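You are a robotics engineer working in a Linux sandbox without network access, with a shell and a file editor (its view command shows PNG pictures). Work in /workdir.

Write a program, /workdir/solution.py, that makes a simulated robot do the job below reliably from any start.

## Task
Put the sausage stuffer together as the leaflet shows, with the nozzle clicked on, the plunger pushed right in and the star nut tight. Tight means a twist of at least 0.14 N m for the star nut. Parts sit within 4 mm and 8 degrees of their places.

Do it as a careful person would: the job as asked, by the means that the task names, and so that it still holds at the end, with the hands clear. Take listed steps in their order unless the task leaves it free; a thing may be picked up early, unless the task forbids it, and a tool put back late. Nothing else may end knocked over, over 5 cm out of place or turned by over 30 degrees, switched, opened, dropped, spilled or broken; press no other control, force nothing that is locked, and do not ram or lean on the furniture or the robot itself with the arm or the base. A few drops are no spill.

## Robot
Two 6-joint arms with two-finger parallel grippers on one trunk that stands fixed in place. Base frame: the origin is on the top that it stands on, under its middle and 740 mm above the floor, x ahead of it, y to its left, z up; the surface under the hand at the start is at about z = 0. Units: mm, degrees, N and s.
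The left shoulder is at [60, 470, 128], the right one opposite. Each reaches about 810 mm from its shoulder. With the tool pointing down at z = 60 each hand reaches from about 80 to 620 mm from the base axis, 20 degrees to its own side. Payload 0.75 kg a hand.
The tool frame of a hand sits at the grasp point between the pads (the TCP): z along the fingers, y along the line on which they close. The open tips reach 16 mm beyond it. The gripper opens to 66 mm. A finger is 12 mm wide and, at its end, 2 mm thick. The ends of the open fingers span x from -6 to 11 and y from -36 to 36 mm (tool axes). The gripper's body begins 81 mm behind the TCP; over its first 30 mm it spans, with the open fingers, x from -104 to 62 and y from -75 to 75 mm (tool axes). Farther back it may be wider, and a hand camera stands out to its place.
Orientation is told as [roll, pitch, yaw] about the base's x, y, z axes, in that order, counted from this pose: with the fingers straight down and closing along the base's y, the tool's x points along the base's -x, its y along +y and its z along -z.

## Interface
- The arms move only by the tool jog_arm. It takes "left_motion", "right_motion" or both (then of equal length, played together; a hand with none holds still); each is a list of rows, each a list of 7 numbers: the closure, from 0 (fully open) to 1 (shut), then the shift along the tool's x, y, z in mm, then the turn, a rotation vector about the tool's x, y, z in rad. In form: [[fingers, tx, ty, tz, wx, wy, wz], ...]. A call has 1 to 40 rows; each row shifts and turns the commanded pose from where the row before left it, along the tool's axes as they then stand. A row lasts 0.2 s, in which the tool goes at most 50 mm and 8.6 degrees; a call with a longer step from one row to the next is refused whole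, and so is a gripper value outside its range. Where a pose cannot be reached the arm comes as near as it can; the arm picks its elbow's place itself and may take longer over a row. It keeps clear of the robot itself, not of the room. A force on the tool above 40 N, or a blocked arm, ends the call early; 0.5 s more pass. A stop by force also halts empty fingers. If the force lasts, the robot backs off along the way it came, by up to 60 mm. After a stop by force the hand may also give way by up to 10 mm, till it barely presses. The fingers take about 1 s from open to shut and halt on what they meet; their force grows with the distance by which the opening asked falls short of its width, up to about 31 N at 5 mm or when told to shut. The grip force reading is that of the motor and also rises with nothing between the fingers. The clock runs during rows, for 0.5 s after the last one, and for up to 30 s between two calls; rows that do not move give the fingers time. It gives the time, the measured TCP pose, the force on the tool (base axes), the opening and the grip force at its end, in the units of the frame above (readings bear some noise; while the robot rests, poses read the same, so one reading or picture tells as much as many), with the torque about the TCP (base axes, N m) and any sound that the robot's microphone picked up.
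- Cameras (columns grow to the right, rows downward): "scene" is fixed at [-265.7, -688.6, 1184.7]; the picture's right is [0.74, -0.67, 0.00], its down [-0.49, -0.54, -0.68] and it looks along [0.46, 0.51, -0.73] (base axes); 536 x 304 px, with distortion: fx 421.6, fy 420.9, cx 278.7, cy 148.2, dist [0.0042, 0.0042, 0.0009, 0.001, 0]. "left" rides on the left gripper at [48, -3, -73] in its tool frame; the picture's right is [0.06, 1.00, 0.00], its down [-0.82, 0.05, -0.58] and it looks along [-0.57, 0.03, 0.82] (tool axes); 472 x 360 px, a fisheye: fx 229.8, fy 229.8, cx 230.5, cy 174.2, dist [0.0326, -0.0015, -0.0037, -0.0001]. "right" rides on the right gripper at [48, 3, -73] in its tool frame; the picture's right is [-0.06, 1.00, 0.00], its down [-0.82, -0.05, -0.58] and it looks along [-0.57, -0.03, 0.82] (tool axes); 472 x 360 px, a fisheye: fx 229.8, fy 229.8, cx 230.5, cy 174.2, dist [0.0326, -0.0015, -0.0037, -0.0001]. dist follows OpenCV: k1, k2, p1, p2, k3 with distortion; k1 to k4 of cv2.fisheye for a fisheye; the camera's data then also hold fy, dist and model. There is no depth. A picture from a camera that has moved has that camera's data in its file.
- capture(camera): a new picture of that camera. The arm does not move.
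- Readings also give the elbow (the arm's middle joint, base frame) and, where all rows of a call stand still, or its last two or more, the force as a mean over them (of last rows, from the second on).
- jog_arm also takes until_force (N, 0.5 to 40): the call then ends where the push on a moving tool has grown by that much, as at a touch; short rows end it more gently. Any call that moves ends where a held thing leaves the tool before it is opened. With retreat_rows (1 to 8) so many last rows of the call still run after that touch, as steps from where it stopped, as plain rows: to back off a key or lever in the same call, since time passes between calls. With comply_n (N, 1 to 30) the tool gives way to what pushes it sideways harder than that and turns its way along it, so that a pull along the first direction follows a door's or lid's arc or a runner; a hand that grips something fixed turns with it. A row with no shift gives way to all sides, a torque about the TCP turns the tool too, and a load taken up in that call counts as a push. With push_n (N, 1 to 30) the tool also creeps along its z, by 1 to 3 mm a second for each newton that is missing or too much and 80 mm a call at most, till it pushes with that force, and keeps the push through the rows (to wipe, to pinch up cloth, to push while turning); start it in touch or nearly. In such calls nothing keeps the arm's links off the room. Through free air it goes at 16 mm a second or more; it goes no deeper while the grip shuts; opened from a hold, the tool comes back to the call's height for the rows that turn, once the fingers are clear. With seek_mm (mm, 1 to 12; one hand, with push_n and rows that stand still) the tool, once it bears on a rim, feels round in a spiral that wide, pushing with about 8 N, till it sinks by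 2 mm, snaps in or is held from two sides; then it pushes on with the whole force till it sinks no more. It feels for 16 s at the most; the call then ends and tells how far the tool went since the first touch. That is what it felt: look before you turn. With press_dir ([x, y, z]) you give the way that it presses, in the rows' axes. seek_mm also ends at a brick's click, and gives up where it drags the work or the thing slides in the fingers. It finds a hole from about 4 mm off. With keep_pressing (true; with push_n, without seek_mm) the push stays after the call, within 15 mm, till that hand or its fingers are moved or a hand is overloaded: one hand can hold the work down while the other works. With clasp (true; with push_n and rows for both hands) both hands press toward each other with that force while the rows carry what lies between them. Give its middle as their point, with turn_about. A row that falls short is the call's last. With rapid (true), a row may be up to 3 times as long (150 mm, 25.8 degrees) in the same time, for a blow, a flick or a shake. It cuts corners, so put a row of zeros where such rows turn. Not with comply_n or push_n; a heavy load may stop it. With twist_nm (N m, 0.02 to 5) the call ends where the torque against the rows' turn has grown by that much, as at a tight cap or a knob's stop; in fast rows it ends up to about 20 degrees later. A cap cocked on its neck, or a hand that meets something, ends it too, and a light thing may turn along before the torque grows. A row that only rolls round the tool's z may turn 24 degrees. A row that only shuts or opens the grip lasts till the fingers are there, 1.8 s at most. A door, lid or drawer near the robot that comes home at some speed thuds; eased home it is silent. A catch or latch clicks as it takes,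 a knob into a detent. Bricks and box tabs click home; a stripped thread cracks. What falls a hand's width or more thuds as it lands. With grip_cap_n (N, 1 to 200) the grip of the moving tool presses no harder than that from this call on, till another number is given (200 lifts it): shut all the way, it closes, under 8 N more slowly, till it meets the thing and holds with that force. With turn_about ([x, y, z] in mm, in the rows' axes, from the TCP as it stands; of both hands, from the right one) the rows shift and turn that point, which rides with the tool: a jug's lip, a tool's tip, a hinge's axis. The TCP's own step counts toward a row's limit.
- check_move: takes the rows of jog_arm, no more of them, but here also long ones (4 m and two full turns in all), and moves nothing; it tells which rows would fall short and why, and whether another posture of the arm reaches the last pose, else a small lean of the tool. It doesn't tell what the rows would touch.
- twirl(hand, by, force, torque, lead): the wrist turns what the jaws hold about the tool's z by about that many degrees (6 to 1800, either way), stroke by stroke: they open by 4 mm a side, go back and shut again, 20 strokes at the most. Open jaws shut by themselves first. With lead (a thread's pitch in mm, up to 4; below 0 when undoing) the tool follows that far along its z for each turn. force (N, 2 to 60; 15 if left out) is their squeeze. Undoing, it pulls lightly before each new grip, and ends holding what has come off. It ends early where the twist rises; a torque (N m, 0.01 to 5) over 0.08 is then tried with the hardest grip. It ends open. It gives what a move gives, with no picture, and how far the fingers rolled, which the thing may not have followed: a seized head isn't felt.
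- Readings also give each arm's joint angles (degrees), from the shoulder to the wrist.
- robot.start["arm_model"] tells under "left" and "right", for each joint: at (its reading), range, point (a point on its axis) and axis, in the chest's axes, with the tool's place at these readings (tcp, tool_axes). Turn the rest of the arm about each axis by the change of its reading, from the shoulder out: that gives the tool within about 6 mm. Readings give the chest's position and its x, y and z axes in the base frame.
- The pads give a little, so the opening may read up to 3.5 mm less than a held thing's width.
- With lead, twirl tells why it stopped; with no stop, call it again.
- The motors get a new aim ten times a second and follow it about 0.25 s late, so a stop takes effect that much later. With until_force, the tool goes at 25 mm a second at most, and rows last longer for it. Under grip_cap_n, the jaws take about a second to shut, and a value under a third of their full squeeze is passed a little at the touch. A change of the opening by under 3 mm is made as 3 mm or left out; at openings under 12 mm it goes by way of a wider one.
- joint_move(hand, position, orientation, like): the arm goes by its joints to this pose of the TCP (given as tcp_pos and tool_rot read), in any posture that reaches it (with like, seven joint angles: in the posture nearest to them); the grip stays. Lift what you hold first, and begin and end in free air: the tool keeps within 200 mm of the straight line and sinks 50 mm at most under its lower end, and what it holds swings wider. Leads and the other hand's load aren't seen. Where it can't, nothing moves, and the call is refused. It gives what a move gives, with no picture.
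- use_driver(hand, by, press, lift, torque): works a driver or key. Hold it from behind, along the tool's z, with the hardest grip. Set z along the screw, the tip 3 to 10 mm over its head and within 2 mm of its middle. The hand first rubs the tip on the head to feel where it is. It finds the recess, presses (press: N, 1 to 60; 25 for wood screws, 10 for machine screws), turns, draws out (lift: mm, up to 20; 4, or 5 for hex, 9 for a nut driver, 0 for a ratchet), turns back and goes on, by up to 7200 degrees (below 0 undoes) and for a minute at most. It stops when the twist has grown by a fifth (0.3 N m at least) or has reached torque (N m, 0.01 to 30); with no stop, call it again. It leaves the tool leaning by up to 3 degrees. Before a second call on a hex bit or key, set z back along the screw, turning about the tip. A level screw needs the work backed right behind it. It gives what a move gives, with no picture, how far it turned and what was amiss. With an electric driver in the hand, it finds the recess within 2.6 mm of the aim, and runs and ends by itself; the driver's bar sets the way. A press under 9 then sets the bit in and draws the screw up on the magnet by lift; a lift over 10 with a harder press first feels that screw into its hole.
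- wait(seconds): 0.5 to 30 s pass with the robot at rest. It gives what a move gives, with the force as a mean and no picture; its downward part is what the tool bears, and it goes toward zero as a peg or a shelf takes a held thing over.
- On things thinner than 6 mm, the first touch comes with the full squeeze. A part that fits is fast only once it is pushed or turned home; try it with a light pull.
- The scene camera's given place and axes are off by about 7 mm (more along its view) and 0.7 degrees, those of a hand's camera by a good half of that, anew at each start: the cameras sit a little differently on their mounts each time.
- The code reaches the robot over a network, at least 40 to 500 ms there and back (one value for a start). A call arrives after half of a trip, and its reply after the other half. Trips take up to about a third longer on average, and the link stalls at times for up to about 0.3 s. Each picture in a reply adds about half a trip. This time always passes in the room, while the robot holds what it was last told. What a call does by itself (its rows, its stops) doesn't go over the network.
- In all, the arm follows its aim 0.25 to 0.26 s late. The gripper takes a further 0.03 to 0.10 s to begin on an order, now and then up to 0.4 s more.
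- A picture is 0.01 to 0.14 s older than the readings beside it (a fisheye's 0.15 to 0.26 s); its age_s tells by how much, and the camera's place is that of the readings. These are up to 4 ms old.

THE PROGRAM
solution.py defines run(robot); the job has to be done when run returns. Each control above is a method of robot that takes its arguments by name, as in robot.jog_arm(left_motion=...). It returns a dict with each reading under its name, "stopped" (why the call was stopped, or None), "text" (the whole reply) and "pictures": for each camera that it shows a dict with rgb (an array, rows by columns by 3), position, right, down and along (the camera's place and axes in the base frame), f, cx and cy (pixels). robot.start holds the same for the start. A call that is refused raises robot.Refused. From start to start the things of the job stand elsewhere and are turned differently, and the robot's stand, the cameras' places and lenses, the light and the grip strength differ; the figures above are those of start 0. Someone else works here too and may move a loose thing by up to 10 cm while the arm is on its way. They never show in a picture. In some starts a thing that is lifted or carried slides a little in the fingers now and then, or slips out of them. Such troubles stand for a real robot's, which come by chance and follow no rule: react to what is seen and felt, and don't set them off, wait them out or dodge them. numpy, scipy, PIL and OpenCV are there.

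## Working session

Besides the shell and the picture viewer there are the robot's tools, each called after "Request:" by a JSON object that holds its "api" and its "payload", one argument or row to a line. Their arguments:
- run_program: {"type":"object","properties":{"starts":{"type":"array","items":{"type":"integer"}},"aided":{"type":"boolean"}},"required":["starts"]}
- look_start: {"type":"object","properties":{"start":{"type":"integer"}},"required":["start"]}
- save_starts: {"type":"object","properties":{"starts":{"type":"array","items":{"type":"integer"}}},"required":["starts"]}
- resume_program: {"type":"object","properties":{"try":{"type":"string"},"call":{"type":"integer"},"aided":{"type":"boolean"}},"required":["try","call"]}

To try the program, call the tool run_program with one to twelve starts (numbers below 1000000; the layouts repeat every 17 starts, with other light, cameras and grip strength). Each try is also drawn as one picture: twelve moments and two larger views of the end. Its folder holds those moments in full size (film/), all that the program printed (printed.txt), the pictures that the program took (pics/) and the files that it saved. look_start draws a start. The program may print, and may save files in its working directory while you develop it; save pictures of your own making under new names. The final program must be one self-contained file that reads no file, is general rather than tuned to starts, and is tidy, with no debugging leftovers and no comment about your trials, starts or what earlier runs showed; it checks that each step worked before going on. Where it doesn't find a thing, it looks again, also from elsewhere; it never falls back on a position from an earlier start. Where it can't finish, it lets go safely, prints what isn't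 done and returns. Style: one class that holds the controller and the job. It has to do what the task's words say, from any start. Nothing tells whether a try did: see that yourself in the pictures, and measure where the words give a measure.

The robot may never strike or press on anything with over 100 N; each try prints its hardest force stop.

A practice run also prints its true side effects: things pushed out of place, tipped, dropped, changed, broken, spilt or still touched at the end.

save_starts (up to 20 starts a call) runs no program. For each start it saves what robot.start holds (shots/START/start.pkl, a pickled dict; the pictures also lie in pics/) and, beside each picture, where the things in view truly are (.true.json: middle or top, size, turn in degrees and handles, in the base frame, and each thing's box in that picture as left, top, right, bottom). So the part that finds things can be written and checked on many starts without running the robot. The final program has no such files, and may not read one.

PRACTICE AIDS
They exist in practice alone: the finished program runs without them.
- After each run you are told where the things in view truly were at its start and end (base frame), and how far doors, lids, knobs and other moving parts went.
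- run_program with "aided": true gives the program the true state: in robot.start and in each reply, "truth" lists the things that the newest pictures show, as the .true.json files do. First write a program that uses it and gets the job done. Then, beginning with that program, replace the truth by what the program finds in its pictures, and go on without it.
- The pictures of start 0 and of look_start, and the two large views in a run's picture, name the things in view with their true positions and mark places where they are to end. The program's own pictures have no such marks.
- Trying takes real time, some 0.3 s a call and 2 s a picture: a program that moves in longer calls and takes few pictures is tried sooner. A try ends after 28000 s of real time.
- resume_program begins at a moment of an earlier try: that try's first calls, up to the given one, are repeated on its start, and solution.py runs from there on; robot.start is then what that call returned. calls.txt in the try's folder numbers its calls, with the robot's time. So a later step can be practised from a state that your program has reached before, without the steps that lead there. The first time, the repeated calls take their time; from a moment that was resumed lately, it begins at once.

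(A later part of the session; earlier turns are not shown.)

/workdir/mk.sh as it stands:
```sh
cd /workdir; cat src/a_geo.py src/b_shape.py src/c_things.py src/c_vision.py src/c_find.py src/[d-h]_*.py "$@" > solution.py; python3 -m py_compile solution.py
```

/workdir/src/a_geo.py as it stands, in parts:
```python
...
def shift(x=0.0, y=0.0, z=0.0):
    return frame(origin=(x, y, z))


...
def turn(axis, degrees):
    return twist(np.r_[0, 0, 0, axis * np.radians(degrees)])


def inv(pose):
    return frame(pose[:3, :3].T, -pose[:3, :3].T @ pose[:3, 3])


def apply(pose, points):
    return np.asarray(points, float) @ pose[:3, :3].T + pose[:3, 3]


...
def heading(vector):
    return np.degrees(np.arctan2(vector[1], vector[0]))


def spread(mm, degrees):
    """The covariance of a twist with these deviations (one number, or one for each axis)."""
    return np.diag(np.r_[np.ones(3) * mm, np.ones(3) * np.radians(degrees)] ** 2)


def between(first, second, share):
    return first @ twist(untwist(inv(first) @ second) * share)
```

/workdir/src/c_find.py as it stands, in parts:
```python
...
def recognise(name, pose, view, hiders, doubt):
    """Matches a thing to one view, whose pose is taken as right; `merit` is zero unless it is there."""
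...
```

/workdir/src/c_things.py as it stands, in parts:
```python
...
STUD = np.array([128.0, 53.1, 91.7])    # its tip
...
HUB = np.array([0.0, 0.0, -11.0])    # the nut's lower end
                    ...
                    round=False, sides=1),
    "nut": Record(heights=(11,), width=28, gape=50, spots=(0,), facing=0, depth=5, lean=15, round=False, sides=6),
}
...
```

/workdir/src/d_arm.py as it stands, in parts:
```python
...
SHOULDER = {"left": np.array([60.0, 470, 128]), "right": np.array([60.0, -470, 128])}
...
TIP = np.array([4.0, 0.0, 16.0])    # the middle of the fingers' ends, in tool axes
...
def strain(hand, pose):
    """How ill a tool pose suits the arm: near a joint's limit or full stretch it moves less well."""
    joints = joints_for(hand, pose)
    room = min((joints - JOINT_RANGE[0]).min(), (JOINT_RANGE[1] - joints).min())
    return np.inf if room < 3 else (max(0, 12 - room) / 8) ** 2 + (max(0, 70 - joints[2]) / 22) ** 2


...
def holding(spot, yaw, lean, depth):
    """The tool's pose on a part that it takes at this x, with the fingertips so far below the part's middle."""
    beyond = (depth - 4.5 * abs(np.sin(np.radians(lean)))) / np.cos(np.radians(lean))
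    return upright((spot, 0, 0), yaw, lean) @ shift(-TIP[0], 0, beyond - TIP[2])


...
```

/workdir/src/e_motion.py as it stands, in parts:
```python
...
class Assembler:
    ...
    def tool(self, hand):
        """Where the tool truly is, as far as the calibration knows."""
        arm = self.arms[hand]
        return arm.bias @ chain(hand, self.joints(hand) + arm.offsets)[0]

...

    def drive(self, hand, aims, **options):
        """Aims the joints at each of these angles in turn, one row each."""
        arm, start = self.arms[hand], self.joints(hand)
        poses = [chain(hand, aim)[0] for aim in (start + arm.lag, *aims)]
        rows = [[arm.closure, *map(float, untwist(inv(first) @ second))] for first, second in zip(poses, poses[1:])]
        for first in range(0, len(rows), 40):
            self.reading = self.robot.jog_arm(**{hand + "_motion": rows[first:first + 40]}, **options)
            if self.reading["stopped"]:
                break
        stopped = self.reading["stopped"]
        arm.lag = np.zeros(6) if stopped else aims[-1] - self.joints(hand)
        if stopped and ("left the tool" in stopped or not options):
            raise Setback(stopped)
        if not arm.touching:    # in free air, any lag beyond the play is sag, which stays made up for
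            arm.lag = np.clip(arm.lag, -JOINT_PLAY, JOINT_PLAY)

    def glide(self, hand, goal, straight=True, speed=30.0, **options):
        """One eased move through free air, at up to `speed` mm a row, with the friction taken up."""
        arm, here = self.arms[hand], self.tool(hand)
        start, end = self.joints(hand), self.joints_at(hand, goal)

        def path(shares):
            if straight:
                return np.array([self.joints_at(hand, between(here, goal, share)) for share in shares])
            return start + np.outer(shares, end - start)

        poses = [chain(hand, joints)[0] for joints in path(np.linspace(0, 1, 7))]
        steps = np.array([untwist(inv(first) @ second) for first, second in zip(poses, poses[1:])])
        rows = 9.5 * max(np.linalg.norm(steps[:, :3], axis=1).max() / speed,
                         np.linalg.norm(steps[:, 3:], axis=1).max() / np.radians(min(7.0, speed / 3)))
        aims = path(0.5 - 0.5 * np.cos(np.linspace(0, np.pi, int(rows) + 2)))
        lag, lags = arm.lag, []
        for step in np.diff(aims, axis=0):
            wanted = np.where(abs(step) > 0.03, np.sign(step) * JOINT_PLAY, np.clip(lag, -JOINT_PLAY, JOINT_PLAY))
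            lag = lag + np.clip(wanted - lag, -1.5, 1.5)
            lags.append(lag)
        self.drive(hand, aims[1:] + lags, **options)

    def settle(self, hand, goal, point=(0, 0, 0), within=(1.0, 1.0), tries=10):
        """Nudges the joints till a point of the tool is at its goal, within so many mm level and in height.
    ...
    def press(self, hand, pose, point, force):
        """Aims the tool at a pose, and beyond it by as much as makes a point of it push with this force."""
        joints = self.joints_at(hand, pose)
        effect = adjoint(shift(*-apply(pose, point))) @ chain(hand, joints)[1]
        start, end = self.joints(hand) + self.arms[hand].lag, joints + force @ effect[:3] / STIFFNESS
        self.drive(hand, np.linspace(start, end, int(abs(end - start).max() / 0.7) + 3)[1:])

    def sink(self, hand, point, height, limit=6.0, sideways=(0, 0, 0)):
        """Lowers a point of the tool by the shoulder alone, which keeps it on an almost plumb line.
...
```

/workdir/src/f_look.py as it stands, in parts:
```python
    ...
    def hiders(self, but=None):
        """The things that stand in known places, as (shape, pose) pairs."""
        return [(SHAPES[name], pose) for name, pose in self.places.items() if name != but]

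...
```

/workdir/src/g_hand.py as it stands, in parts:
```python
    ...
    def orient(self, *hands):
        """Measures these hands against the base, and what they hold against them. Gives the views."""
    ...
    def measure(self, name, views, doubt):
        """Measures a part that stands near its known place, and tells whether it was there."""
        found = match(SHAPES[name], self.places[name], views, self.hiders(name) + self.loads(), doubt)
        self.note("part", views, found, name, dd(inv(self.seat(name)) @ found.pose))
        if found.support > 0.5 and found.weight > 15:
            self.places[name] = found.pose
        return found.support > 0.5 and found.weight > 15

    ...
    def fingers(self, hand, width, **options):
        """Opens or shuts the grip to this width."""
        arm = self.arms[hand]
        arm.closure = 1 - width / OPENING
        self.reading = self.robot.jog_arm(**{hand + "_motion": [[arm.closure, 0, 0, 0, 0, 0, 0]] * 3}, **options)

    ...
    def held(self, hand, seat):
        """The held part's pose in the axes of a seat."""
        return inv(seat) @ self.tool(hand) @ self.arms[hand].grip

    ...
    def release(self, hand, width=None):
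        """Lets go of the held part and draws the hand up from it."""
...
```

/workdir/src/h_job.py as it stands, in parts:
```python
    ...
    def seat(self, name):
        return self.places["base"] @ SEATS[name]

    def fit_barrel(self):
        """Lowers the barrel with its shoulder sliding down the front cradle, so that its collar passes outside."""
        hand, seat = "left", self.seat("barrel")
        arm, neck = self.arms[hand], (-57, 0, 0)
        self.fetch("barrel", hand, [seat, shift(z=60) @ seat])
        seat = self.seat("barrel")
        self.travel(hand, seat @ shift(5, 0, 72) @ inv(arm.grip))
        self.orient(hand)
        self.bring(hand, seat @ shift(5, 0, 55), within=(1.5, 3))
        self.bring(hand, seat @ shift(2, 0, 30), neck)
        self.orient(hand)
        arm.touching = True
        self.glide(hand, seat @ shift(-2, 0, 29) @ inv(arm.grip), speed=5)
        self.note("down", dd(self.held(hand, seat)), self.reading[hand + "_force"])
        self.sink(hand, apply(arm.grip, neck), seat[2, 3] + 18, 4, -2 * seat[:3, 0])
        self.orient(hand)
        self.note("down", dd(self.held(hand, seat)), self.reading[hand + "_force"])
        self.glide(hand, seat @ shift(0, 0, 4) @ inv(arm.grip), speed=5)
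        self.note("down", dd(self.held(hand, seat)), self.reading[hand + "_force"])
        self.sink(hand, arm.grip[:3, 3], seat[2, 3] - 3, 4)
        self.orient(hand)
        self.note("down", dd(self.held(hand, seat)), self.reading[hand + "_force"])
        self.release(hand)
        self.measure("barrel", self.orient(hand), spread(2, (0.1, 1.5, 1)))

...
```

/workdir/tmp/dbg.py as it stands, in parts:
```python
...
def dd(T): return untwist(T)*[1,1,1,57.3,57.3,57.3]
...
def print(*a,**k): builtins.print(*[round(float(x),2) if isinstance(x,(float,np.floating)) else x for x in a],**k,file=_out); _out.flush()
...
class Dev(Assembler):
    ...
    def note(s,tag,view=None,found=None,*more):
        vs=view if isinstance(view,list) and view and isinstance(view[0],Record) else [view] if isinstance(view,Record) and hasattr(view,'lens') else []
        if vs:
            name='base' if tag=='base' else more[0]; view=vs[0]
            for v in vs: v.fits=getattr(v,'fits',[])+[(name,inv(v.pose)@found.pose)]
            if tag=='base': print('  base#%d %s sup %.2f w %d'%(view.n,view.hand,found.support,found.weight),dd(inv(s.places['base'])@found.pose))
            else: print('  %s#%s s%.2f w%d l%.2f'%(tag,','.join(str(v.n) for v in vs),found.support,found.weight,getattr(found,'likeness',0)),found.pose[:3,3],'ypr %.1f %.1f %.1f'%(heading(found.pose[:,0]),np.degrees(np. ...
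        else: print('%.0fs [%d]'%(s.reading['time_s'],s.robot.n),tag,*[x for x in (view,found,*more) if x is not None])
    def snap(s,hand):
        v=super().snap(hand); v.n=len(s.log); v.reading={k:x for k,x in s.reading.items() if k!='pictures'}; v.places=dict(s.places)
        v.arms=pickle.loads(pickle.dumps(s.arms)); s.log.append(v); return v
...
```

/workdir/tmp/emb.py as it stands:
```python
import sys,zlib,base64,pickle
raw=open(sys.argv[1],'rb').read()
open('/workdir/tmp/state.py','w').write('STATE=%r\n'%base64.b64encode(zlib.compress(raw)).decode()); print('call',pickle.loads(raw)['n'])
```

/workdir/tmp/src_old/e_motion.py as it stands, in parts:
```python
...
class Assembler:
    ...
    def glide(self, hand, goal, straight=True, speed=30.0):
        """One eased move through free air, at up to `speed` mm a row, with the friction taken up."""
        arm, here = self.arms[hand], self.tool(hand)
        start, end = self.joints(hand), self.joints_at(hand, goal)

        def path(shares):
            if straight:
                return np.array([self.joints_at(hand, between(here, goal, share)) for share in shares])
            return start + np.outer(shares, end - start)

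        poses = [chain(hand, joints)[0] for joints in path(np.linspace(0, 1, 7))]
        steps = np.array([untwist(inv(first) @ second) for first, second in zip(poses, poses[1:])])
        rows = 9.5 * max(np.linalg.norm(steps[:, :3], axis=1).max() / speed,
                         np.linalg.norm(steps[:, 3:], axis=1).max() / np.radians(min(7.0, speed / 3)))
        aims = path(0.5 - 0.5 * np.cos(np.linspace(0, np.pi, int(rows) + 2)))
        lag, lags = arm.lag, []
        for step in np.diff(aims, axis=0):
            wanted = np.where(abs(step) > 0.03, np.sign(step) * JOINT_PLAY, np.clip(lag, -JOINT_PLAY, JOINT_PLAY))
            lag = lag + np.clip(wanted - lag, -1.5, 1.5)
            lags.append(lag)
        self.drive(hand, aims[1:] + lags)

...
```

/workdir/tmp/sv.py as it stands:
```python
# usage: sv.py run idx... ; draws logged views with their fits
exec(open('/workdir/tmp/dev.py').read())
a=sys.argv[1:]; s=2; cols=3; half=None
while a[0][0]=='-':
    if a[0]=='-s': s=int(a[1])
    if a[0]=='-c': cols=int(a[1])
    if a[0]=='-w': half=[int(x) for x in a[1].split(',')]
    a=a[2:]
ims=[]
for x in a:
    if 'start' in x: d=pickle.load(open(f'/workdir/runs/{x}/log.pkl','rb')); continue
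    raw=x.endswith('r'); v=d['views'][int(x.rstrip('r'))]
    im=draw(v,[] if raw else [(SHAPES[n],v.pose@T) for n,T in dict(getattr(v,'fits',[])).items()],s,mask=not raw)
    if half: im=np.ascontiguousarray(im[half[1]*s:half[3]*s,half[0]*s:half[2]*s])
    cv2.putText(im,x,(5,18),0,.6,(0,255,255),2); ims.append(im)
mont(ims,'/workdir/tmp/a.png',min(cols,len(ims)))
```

View /workdir/tmp/a.png

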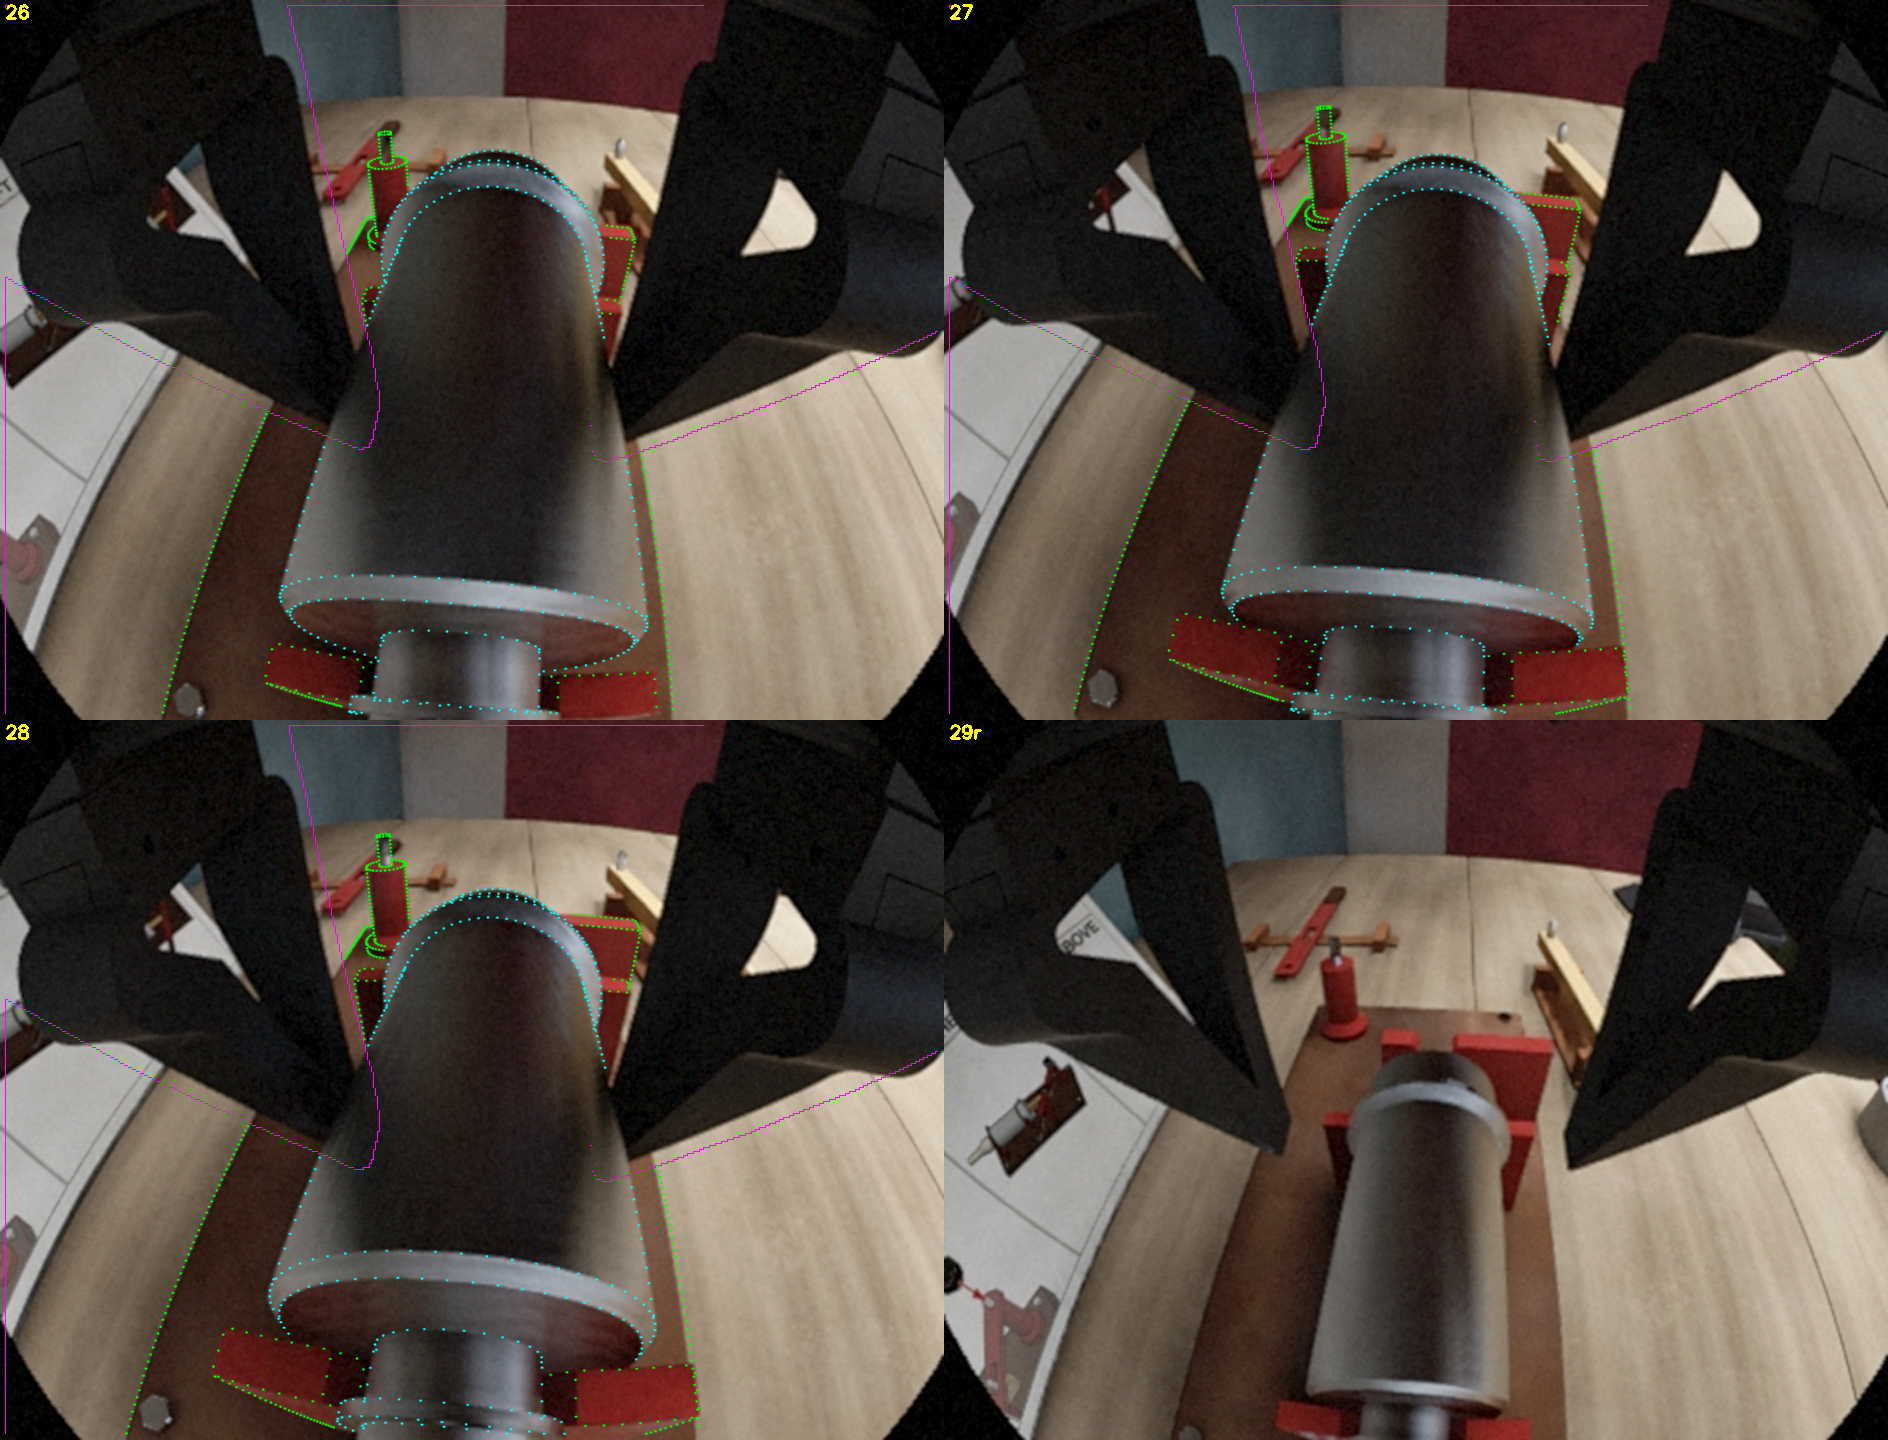

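```bash
cd /workdir && python3 - <<'E'
p='src/h_job.py'; s=open(p).read()
a=s.index('        self.sink(hand, apply(arm.grip, neck), seat[2, 3] + 18'); b=s.index('        self.release(hand)\n        self.measure("barrel"')
s=s[:a]+'''        self.sink(hand, apply(arm.grip, neck), seat[2, 3] + 21, 3, -2 * seat[:3, 0])
        self.orient(hand)
        self.note("down", dd(self.held(hand, seat)), self.reading[hand + "_force"])
        for height in (19.5, 6):
            self.glide(hand, seat @ shift(1.2, 0, height) @ inv(arm.grip), speed=5)
            self.note("down", dd(self.held(hand, seat)), self.reading[hand + "_force"])
        for side in (-1, 1, -1, 1):
            self.sink(hand, arm.grip[:3, 3], seat[2, 3] - 3, 3, 1.5 * side * seat[:3, 0])
            self.orient(hand)
            self.note("down", dd(self.held(hand, seat)), self.reading[hand + "_force"])
            if apply(self.held(hand, seat), neck)[2] < 2:
                break
'''+s[b:]
open(p,'w').write(s)
E
sed -i 's/"nut": Record(heights=(11,), width=28/"nut": Record(heights=(11,), width=31/' src/c_things.py
python3 tmp/sv.py -c 2 -s 3 -w 130,60,340,260 020_start2 100 101 102 103; grep -a -A32 "MARK nutheld" runs/020_start2/dbg.txt | cut -c1-150
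```

```text
MARK nutheld call 545 t=733
  base#97 left sup 0.78 w 81 [ 1.   1.8 -1.6  0.4 -0.2  0.1]
740s [548] bias [ 0.1 -0.9 -0.9  0.3  0.3 -0. ]
  gauge#97 s0.76 w58 l0.00 [491.4  14.9 150.7] ypr -76.6 -0.6 -1.0 nut 31.0 [-0.4  0.1  0.1 -0.1  0.1 -0. ]
744s [552] bring [ 0.3 -0.6  0.9 -0.   0.   0. ] [ 0.3 -0.6  0.9] [9.5, -8.4, 1.2]
744s [552] aim 0 50 285.0
  base#98 left sup 0.77 w 93 [ 1.2  1.6 -4.1  0.7 -1.2  0.1]
750s [556] bias [-2.  -0.7  0.2  0.4  1.4 -0. ]
  base#99 right sup 0.81 w 160 [ 2.5 -0.6 -0.6  0.1 -0.3 -0. ]
752s [558] bias [-1.7  0.2  0.9 -0.3 -0.1  0. ]
  gauge#98,99 s0.74 w66 l0.00 [490.7  11.3 131.8] ypr -76.3 -0.6 0.1 nut 31.0 [-0.7 -0.3  0.7 -0.1 -0.   0.2]
761s [568] bring [-0.3  0.9  1.3  0.3 -0.1  0.3] [-0.3  0.9  1.3] [-0.5, 0.4, -3.9]
  base#100 left sup 0.73 w 91 [ 1.4  2.1 -0.7  0.1  0.2 -0. ]
762s [570] bias [ 1.6 -1.2 -2.   0.1 -0.2 -0.1]
  base#101 right sup 0.81 w 160 [ 2.5 -0.7 -0.4  0.1 -0.3 -0. ]
763s [572] bias [-1.8  0.   1.1 -0.3 -0.1  0. ]
  gauge#100,101 s0.76 w69 l0.00 [490.8  15.  116.2] ypr -73.7 1.9 0.3 nut 31.0 [ 2.   0.  -1.6 -0.3 -0.2  2.5]
763s [572] over [ 0.3  1.4 10.9]
772s [583] bring [-0.4 -0.5 -1.5 -0.2  0.4 -0.1] [-0.5 -0.6 -1.5] [-7.6, 6.7, -2.0]
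  base#102 left sup 0.72 w 93 [ 0.7  1.3 -3.   0.7 -0.9  0.3]
774s [585] bias [-1.3 -0.6  0.2  0.6  1.   0. ]
  base#103 right sup 0.81 w 153 [ 2.2 -0.5 -0.6  0.1 -0.2 -0.1]
775s [587] bias [-1.5  0.   0.7 -0.2 -0.1 -0. ]
  gauge#102,103 s0.76 w67 l0.00 [490.8  12.6 108.1] ypr -76.8 -1.9 -0.3 nut 31.0 [-1.9 -0.2  1.3  0.3  0.2  0.3]
775s [587] over [ 0.  -0.4  2.9]
MARK nutover call 587 t=775
cpu 88.6
```

View /workdir/tmp/a.png

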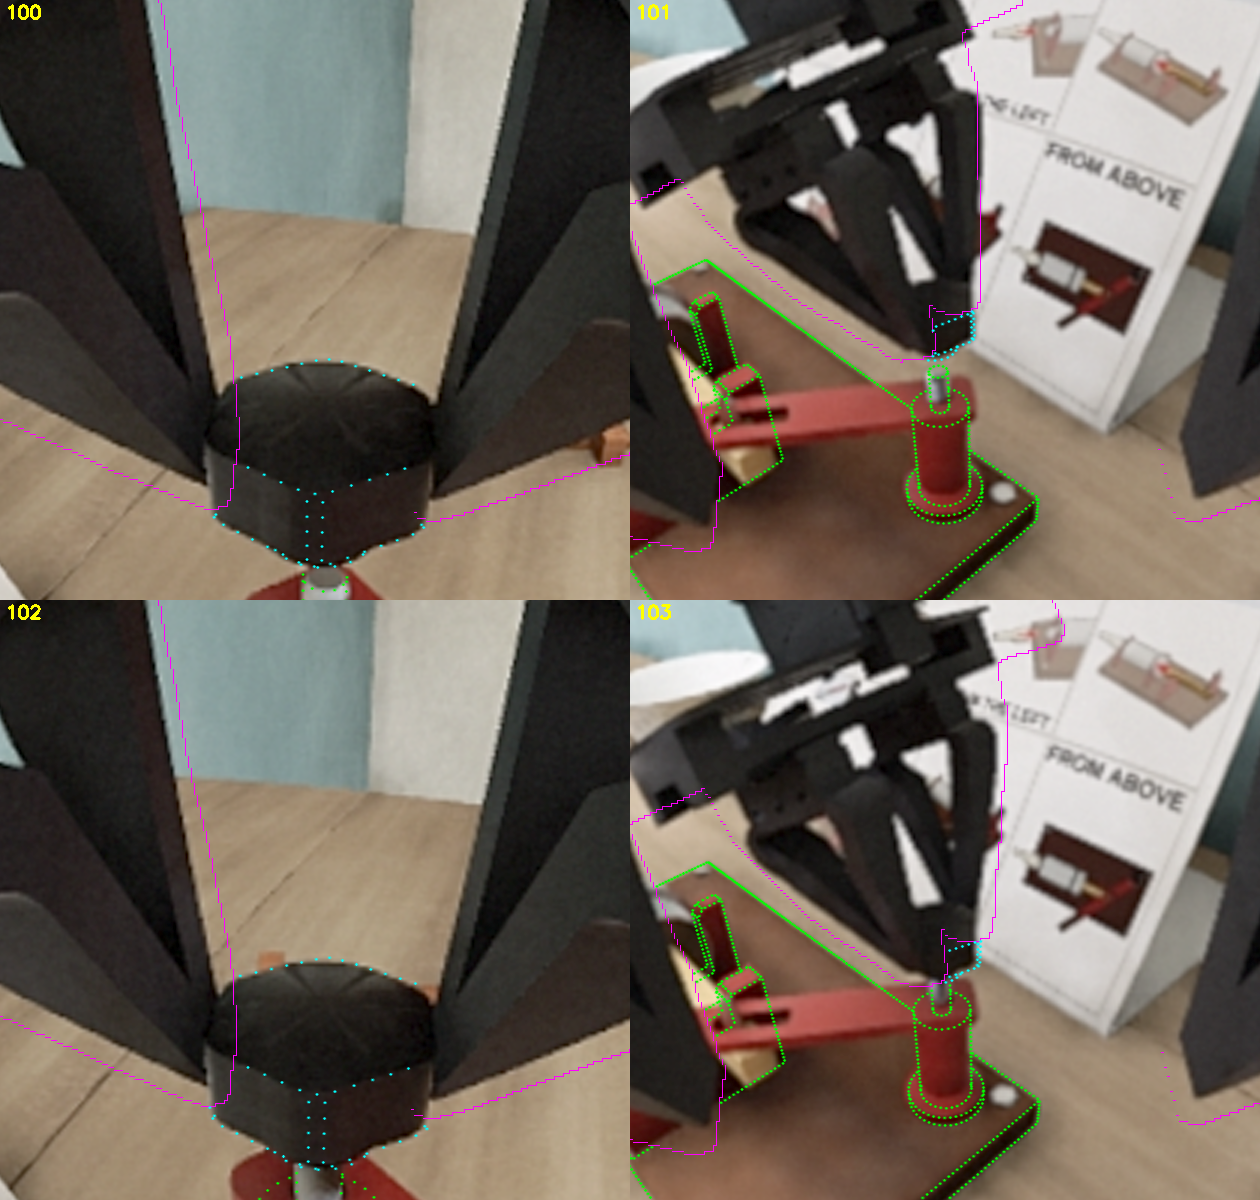

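```bash
cd /workdir && python3 tmp/emb.py runs/020_start2/state_nutover.pkl && cat > tmp/x5.py <<'E'
def tr(a,tag,cam='right'):
    r=a.robot.capture(camera=cam)
    t=r.get('truth'); t=t['things'] if isinstance(t,dict) else t
    print(tag,[ {k:v for k,v in x.items() if k not in('box','size','name')} for x in t if 'nut' in x['name']])
def script(a):
    hand='left'; arm=a.arms[hand]; w='right'
    tip=apply(a.places['base'],STUD); print('tip',tip)
    def st(tag):
        p=a.tool(hand)@arm.grip
        a.note(tag,apply(p,HUB)-tip,'yaw %.1f'%heading(p[:,0]),dd(p)[3:5],arm.lag.round(2).tolist(),a.reading[hand+'_force'],a.reading[hand+'_torque'],a.reading[hand+'_grip_width'])
    st('start'); tr(a,'start')
    a.sink(hand,apply(arm.grip,HUB),tip[2]-8,3); st('sunk'); tr(a,'sunk'); a.snap(w); a.snap(hand)
    p=a.tool(hand)@arm.grip; c=apply(p,HUB)
    about=lambda d: shift(*c)@turn(Z,d)@shift(*-c)
    t0=a.tool(hand)
    for d in (20,40,60):
        a.press(hand,about(d)@t0,apply(arm.grip,HUB),-4*Z); st('back%d'%d)
    tr(a,'back'); a.snap(w); a.snap(hand)
    for d in (40,20,0):
        a.press(hand,about(d)@t0,apply(arm.grip,HUB),-4*Z); st('fwd%d'%d)
    tr(a,'fwd'); a.snap(w); a.snap(hand)
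E
sh mk.sh tmp/state.py tmp/dbg.py tmp/x5.py
```

```text
call 587
```

Request:
{"api": "resume_program", "payload": {
  "try": "020_start2",
  "call": 587,
  "aided": true
}}

```text
start 2: the program ran to its end; ended at 835 s after 29 calls; force stops 0; side effects: st nut is still touched; picture: runs/021_start2/film.png
truly, at the start (base frame, mm): stuffer barrel middle [192.0, 253.0, 42.0], turned 30.0 degrees; plunger middle [279.0, -96.0, 33.0], turned -53.0 degrees; stuffer lever middle [455.0, -230.0, 8.0], turned -106.0 degrees; sausage nozzle middle [327.0, 401.0, 30.0], turned -75.0 degrees; star nut middle [550.0, 393.0, 11.0], turned -100.0 degrees; barrel rest middle [188.0, 253.0, 15.0], turned -60.0 degrees; nozzle rest middle [330.0, 397.0, 13.0], turned -55.0 degrees; leaflet middle [691.0, 198.0, 133.0], turned -92.0 degrees
truly, at the end (base frame, mm): stuffer barrel middle [419.0, 219.0, 68.0], turned -1.0 degrees; plunger middle [420.0, 158.0, 68.0], turned -90.0 degrees; stuffer lever middle [401.0, 79.0, 78.0], turned 144.0 degrees; sausage nozzle middle [419.0, 326.0, 69.0], turned -164.0 degrees; star nut middle [490.0, 15.0, 101.0], turned 20.0 degrees; lever rest middle [496.0, -181.0, 8.0], turned -160.0 degrees; plunger rest middle [275.0, -90.0, 14.0], turned -53.0 degrees; leaflet middle [691.0, 198.0, 133.0], turned -92.0 degrees; barrel rest middle [188.0, 253.0, 15.0], turned -60.0 degrees; nozzle rest middle [330.0, 397.0, 13.0], turned -55.0 degrees
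```

```bash
cd /workdir && r=$(ls runs | tail -1); cat runs/$r/dbg.txt | sed 's/  */ /g' | cut -c1-220;  python3 tmp/sv.py -c 3 -s 3 -w 150,80,330,230 $r 0r 2r 4r 1r 3r 5r
```

```text
tip [490.6 13.3 94.2]
775s [587] start [-0.1 -0.4 2.8] yaw -76.8 [1. 1.8] [-0.12, 0.02, -0.12, 0.12, -0.09, -0.12] [-7.2, 6.4, -2.0] [-0.11, -0.07, 0.03] 31.0
start [{'centre': [490.0, 15.0, 109.0], 'yaw': 72.0, 'tilt': 2, 'foot_top_z': [97.0, 120.0]}]
776s [589] sink [ 0.1 0. -0.4] 0.27 [-2.4, 1.8, 0.0]
777s [590] sink [-0.6 0.7 -4. ] 0.46 [-7.0, 6.1, -0.8]
778s [591] sink [-0.5 0.4 -4.2] 0.82 [-1.8, 1.0, 2.6]
778s [592] sink [-0.4 0.1 -8. ] 0.62 [-2.4, 3.7, 2.1]
779s [593] sink [-0.3 0.1 -8. ] 0.84 [-9.8, 9.2, 4.1]
780s [594] sink [-0.4 0.1 -8. ] 0.83 [-8.3, 7.8, 3.6]
781s [595] sink [-0.4 0.2 -8. ] 1.11 [-2.4, 3.7, 8.3]
781s [595] sunk [-0.5 -0.2 -5.2] yaw -76.9 [1.1 2.6] [-0.02, 1.11, 0.06, 0.02, -0.01, 0.04] [-2.4, 3.7, 8.3] [0.12, 0.02, 0.0] 31.0
sunk [{'centre': [490.0, 15.0, 101.0], 'yaw': 72.0, 'tilt': 0, 'foot_top_z': [90.0, 112.0]}]
791s [601] back20 [ 0.7 -0.1 -7.7] yaw -58.8 [1. 0.5] [0.08, 0.83, -0.7, -0.54, 1.36, 2.73] [9.5, -9.7, 9.4] [-0.06, 0.27, -0.44] 30.4
799s [602] back40 [-1.4 1.3 -9.3] yaw -37.8 [0.5 1.8] [0.1, 0.75, -0.65, -0.5, 0.71, 1.45] [-2.5, 1.9, 2.3] [-0.22, -0.09, -0.18] 30.8
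807s [603] back60 [ -3.7 1.2 -10.3] yaw -18.9 [1. 1.8] [-0.19, 1.05, -1.36, -0.02, 0.89, 2.15] [-2.2, 3.0, 3.4] [-0.1, -0.08, -0.38] 30.9
back [{'centre': [490.0, 15.0, 101.0], 'yaw': 75.0, 'tilt': 0, 'foot_top_z': [90.0, 112.0]}]
817s [609] fwd40 [ -3.4 2.6 -10.4] yaw -36.1 [1. 2.4] [-0.29, 0.36, 0.07, 0.58, -0.64, -0.76] [0.3, -1.4, 10.4] [0.12, 0.1, 0.07] 30.8
825s [610] fwd20 [ -2.1 3.8 -10.2] yaw -56.1 [1.1 2.2] [-0.13, 0.83, -0.81, 0.52, 0.23, -0.62] [0.3, 0.6, 5.8] [0.16, 0.11, 0.0] 30.8
833s [611] fwd0 [ -0.4 4.5 -10.4] yaw -76.0 [1.5 2.3] [-0.03, 0.72, -0.63, 0.61, 0.18, -0.64] [-7.5, 6.6, 0.5] [-0.13, -0.24, 0.11] 30.8
fwd [{'centre': [490.0, 15.0, 101.0], 'yaw': 20.0, 'tilt': 0, 'foot_top_z': [90.0, 112.0]}]
cpu 0.54
```

View /workdir/tmp/a.png

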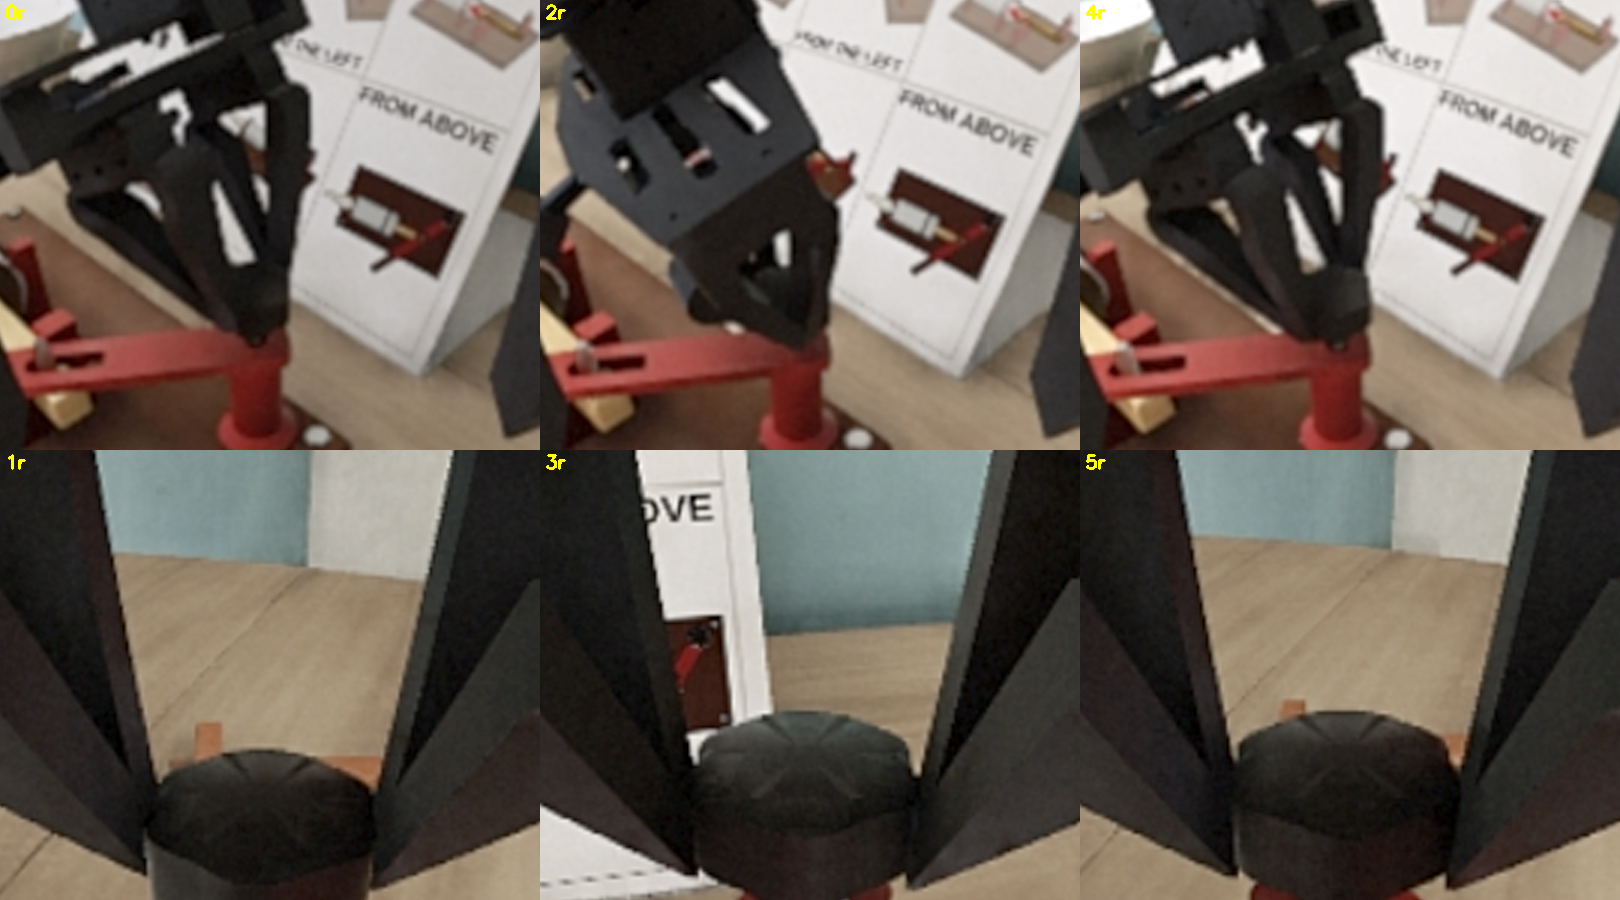

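```bash
cd /workdir && python3 - <<'E'
p='src/e_motion.py'; s=open(p).read()
s=s.replace('''    def glide(self, hand, goal, straight=True, speed=30.0, **options):
        """One eased move through free air, at up to `speed` mm a row, with the friction taken up."""
        arm, here = self.arms[hand], self.tool(hand)
''','''    def glide(self, hand, goal, straight=True, speed=30.0, point=(0, 0, 0)):
        """One eased move at up to `speed` mm a row, with the friction taken up; a point of the tool goes straight."""
        arm, here, pivot = self.arms[hand], self.tool(hand), shift(*point)
''').replace('between(here, goal, share)) for share','between(here @ pivot, goal @ pivot, share) @ inv(pivot)) for share').replace('self.drive(hand, aims[1:] + lags, **options)','self.drive(hand, aims[1:] + lags)')
s=s.replace('def drive(self, hand, aims, **options):','def drive(self, hand, aims):').replace('rows[first:first + 40]}, **options)','rows[first:first + 40]})').replace('''if stopped and ("left the tool" in stopped or not options):''','if stopped:')
open(p,'w').write(s)
E
cat > tmp/x5.py <<'E'
def tr(a,tag,cam='right'):
    r=a.robot.capture(camera=cam)
    t=r.get('truth'); t=t['things'] if isinstance(t,dict) else t
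    return [ (x['centre'],x['yaw'],x.get('tilt')) for x in t if 'nut' in x['name']]
def script(a):
    hand='left'; arm=a.arms[hand]; w='right'
    tip=apply(a.places['base'],STUD); print('tip',tip)
    def st(tag,*more):
        p=a.tool(hand)@arm.grip
        a.note(tag,apply(p,HUB)-tip,'yaw %.1f'%heading(p[:,0]),arm.lag.round(2).tolist(),a.reading[hand+'_force'],a.reading[hand+'_torque'],a.reading[hand+'_grip_width'],*more)
    a.sink(hand,apply(arm.grip,HUB),tip[2]-8,3); st('sunk',tr(a,'sunk'))
    a.press(hand,a.tool(hand),TIP,np.zeros(3))
    a.fingers(hand,42); arm.load=None
    a.places['nut']=a.tool(hand)@arm.grip
    face=heading(tip-SHOULDER[hand])
    hold=holding(0,0,25,5); arm.grip=inv(hold)
    print([ (s,round(strain(hand,shift(*tip)@turn(Z,face+s)@hold),1)) for s in range(-60,61,10)])
    sw=40; centre=a.places['nut'][:3,3]
    for k in range(40):
        pose=lambda s: shift(*centre)@turn(Z,face+s)@hold
        arm.touching=False
        a.glide(hand,pose(sw),speed=21,point=arm.grip[:3,3])
        if k%4==0:
            for j in range(2):
                a.places['nut']=shift(*centre)@turn(Z,heading(a.places['nut'][:,0]))
                v=a.snap(hand); f=recognise('nut',a.places['nut'],v,a.hiders('nut'),spread(2,(0.3,0.3,20))); a.note('spot',v,f,'nut')
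                if f.support>0.6: centre=f.pose[:3,3]
                a.settle(hand,pose(sw),TIP,(1,1))
                if k: break
        st('open')
        a.fingers(hand,0); st('shut'); arm.touching=True
        a.glide(hand,pose(-sw),speed=21,point=arm.grip[:3,3]); st('turned',tr(a,''))
        a.fingers(hand,42)
        centre=centre-Z*1.25*80/360
E
sh mk.sh tmp/state.py tmp/dbg.py tmp/x5.py
```

```text
(no output)
```

Request:
{"api": "resume_program", "payload": {
  "try": "020_start2",
  "call": 587,
  "aided": true
}}

```text
start 2: the program ran to its end; ended at 1335 s after 293 calls; force stops 0; side effects: none; picture: runs/022_start2/film.png
truly, at the start (base frame, mm): stuffer barrel middle [192.0, 253.0, 42.0], turned 30.0 degrees; plunger middle [279.0, -96.0, 33.0], turned -53.0 degrees; stuffer lever middle [455.0, -230.0, 8.0], turned -106.0 degrees; sausage nozzle middle [327.0, 401.0, 30.0], turned -75.0 degrees; star nut middle [550.0, 393.0, 11.0], turned -100.0 degrees; barrel rest middle [188.0, 253.0, 15.0], turned -60.0 degrees; nozzle rest middle [330.0, 397.0, 13.0], turned -55.0 degrees; leaflet middle [691.0, 198.0, 133.0], turned -92.0 degrees
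truly, at the end (base frame, mm): stuffer barrel middle [419.0, 219.0, 68.0], turned -1.0 degrees; plunger middle [420.0, 158.0, 68.0], turned -90.0 degrees; stuffer lever middle [401.0, 79.0, 78.0], turned 144.0 degrees; sausage nozzle middle [419.0, 326.0, 69.0], turned -164.0 degrees; star nut middle [490.0, 15.0, 93.0], turned 72.0 degrees; lever rest middle [496.0, -181.0, 8.0], turned -160.0 degrees; plunger rest middle [275.0, -90.0, 14.0], turned -53.0 degrees; leaflet middle [691.0, 198.0, 133.0], turned -92.0 degrees; barrel rest middle [188.0, 253.0, 15.0], turned -60.0 degrees; nozzle rest middle [330.0, 397.0, 13.0], turned -55.0 degrees
```

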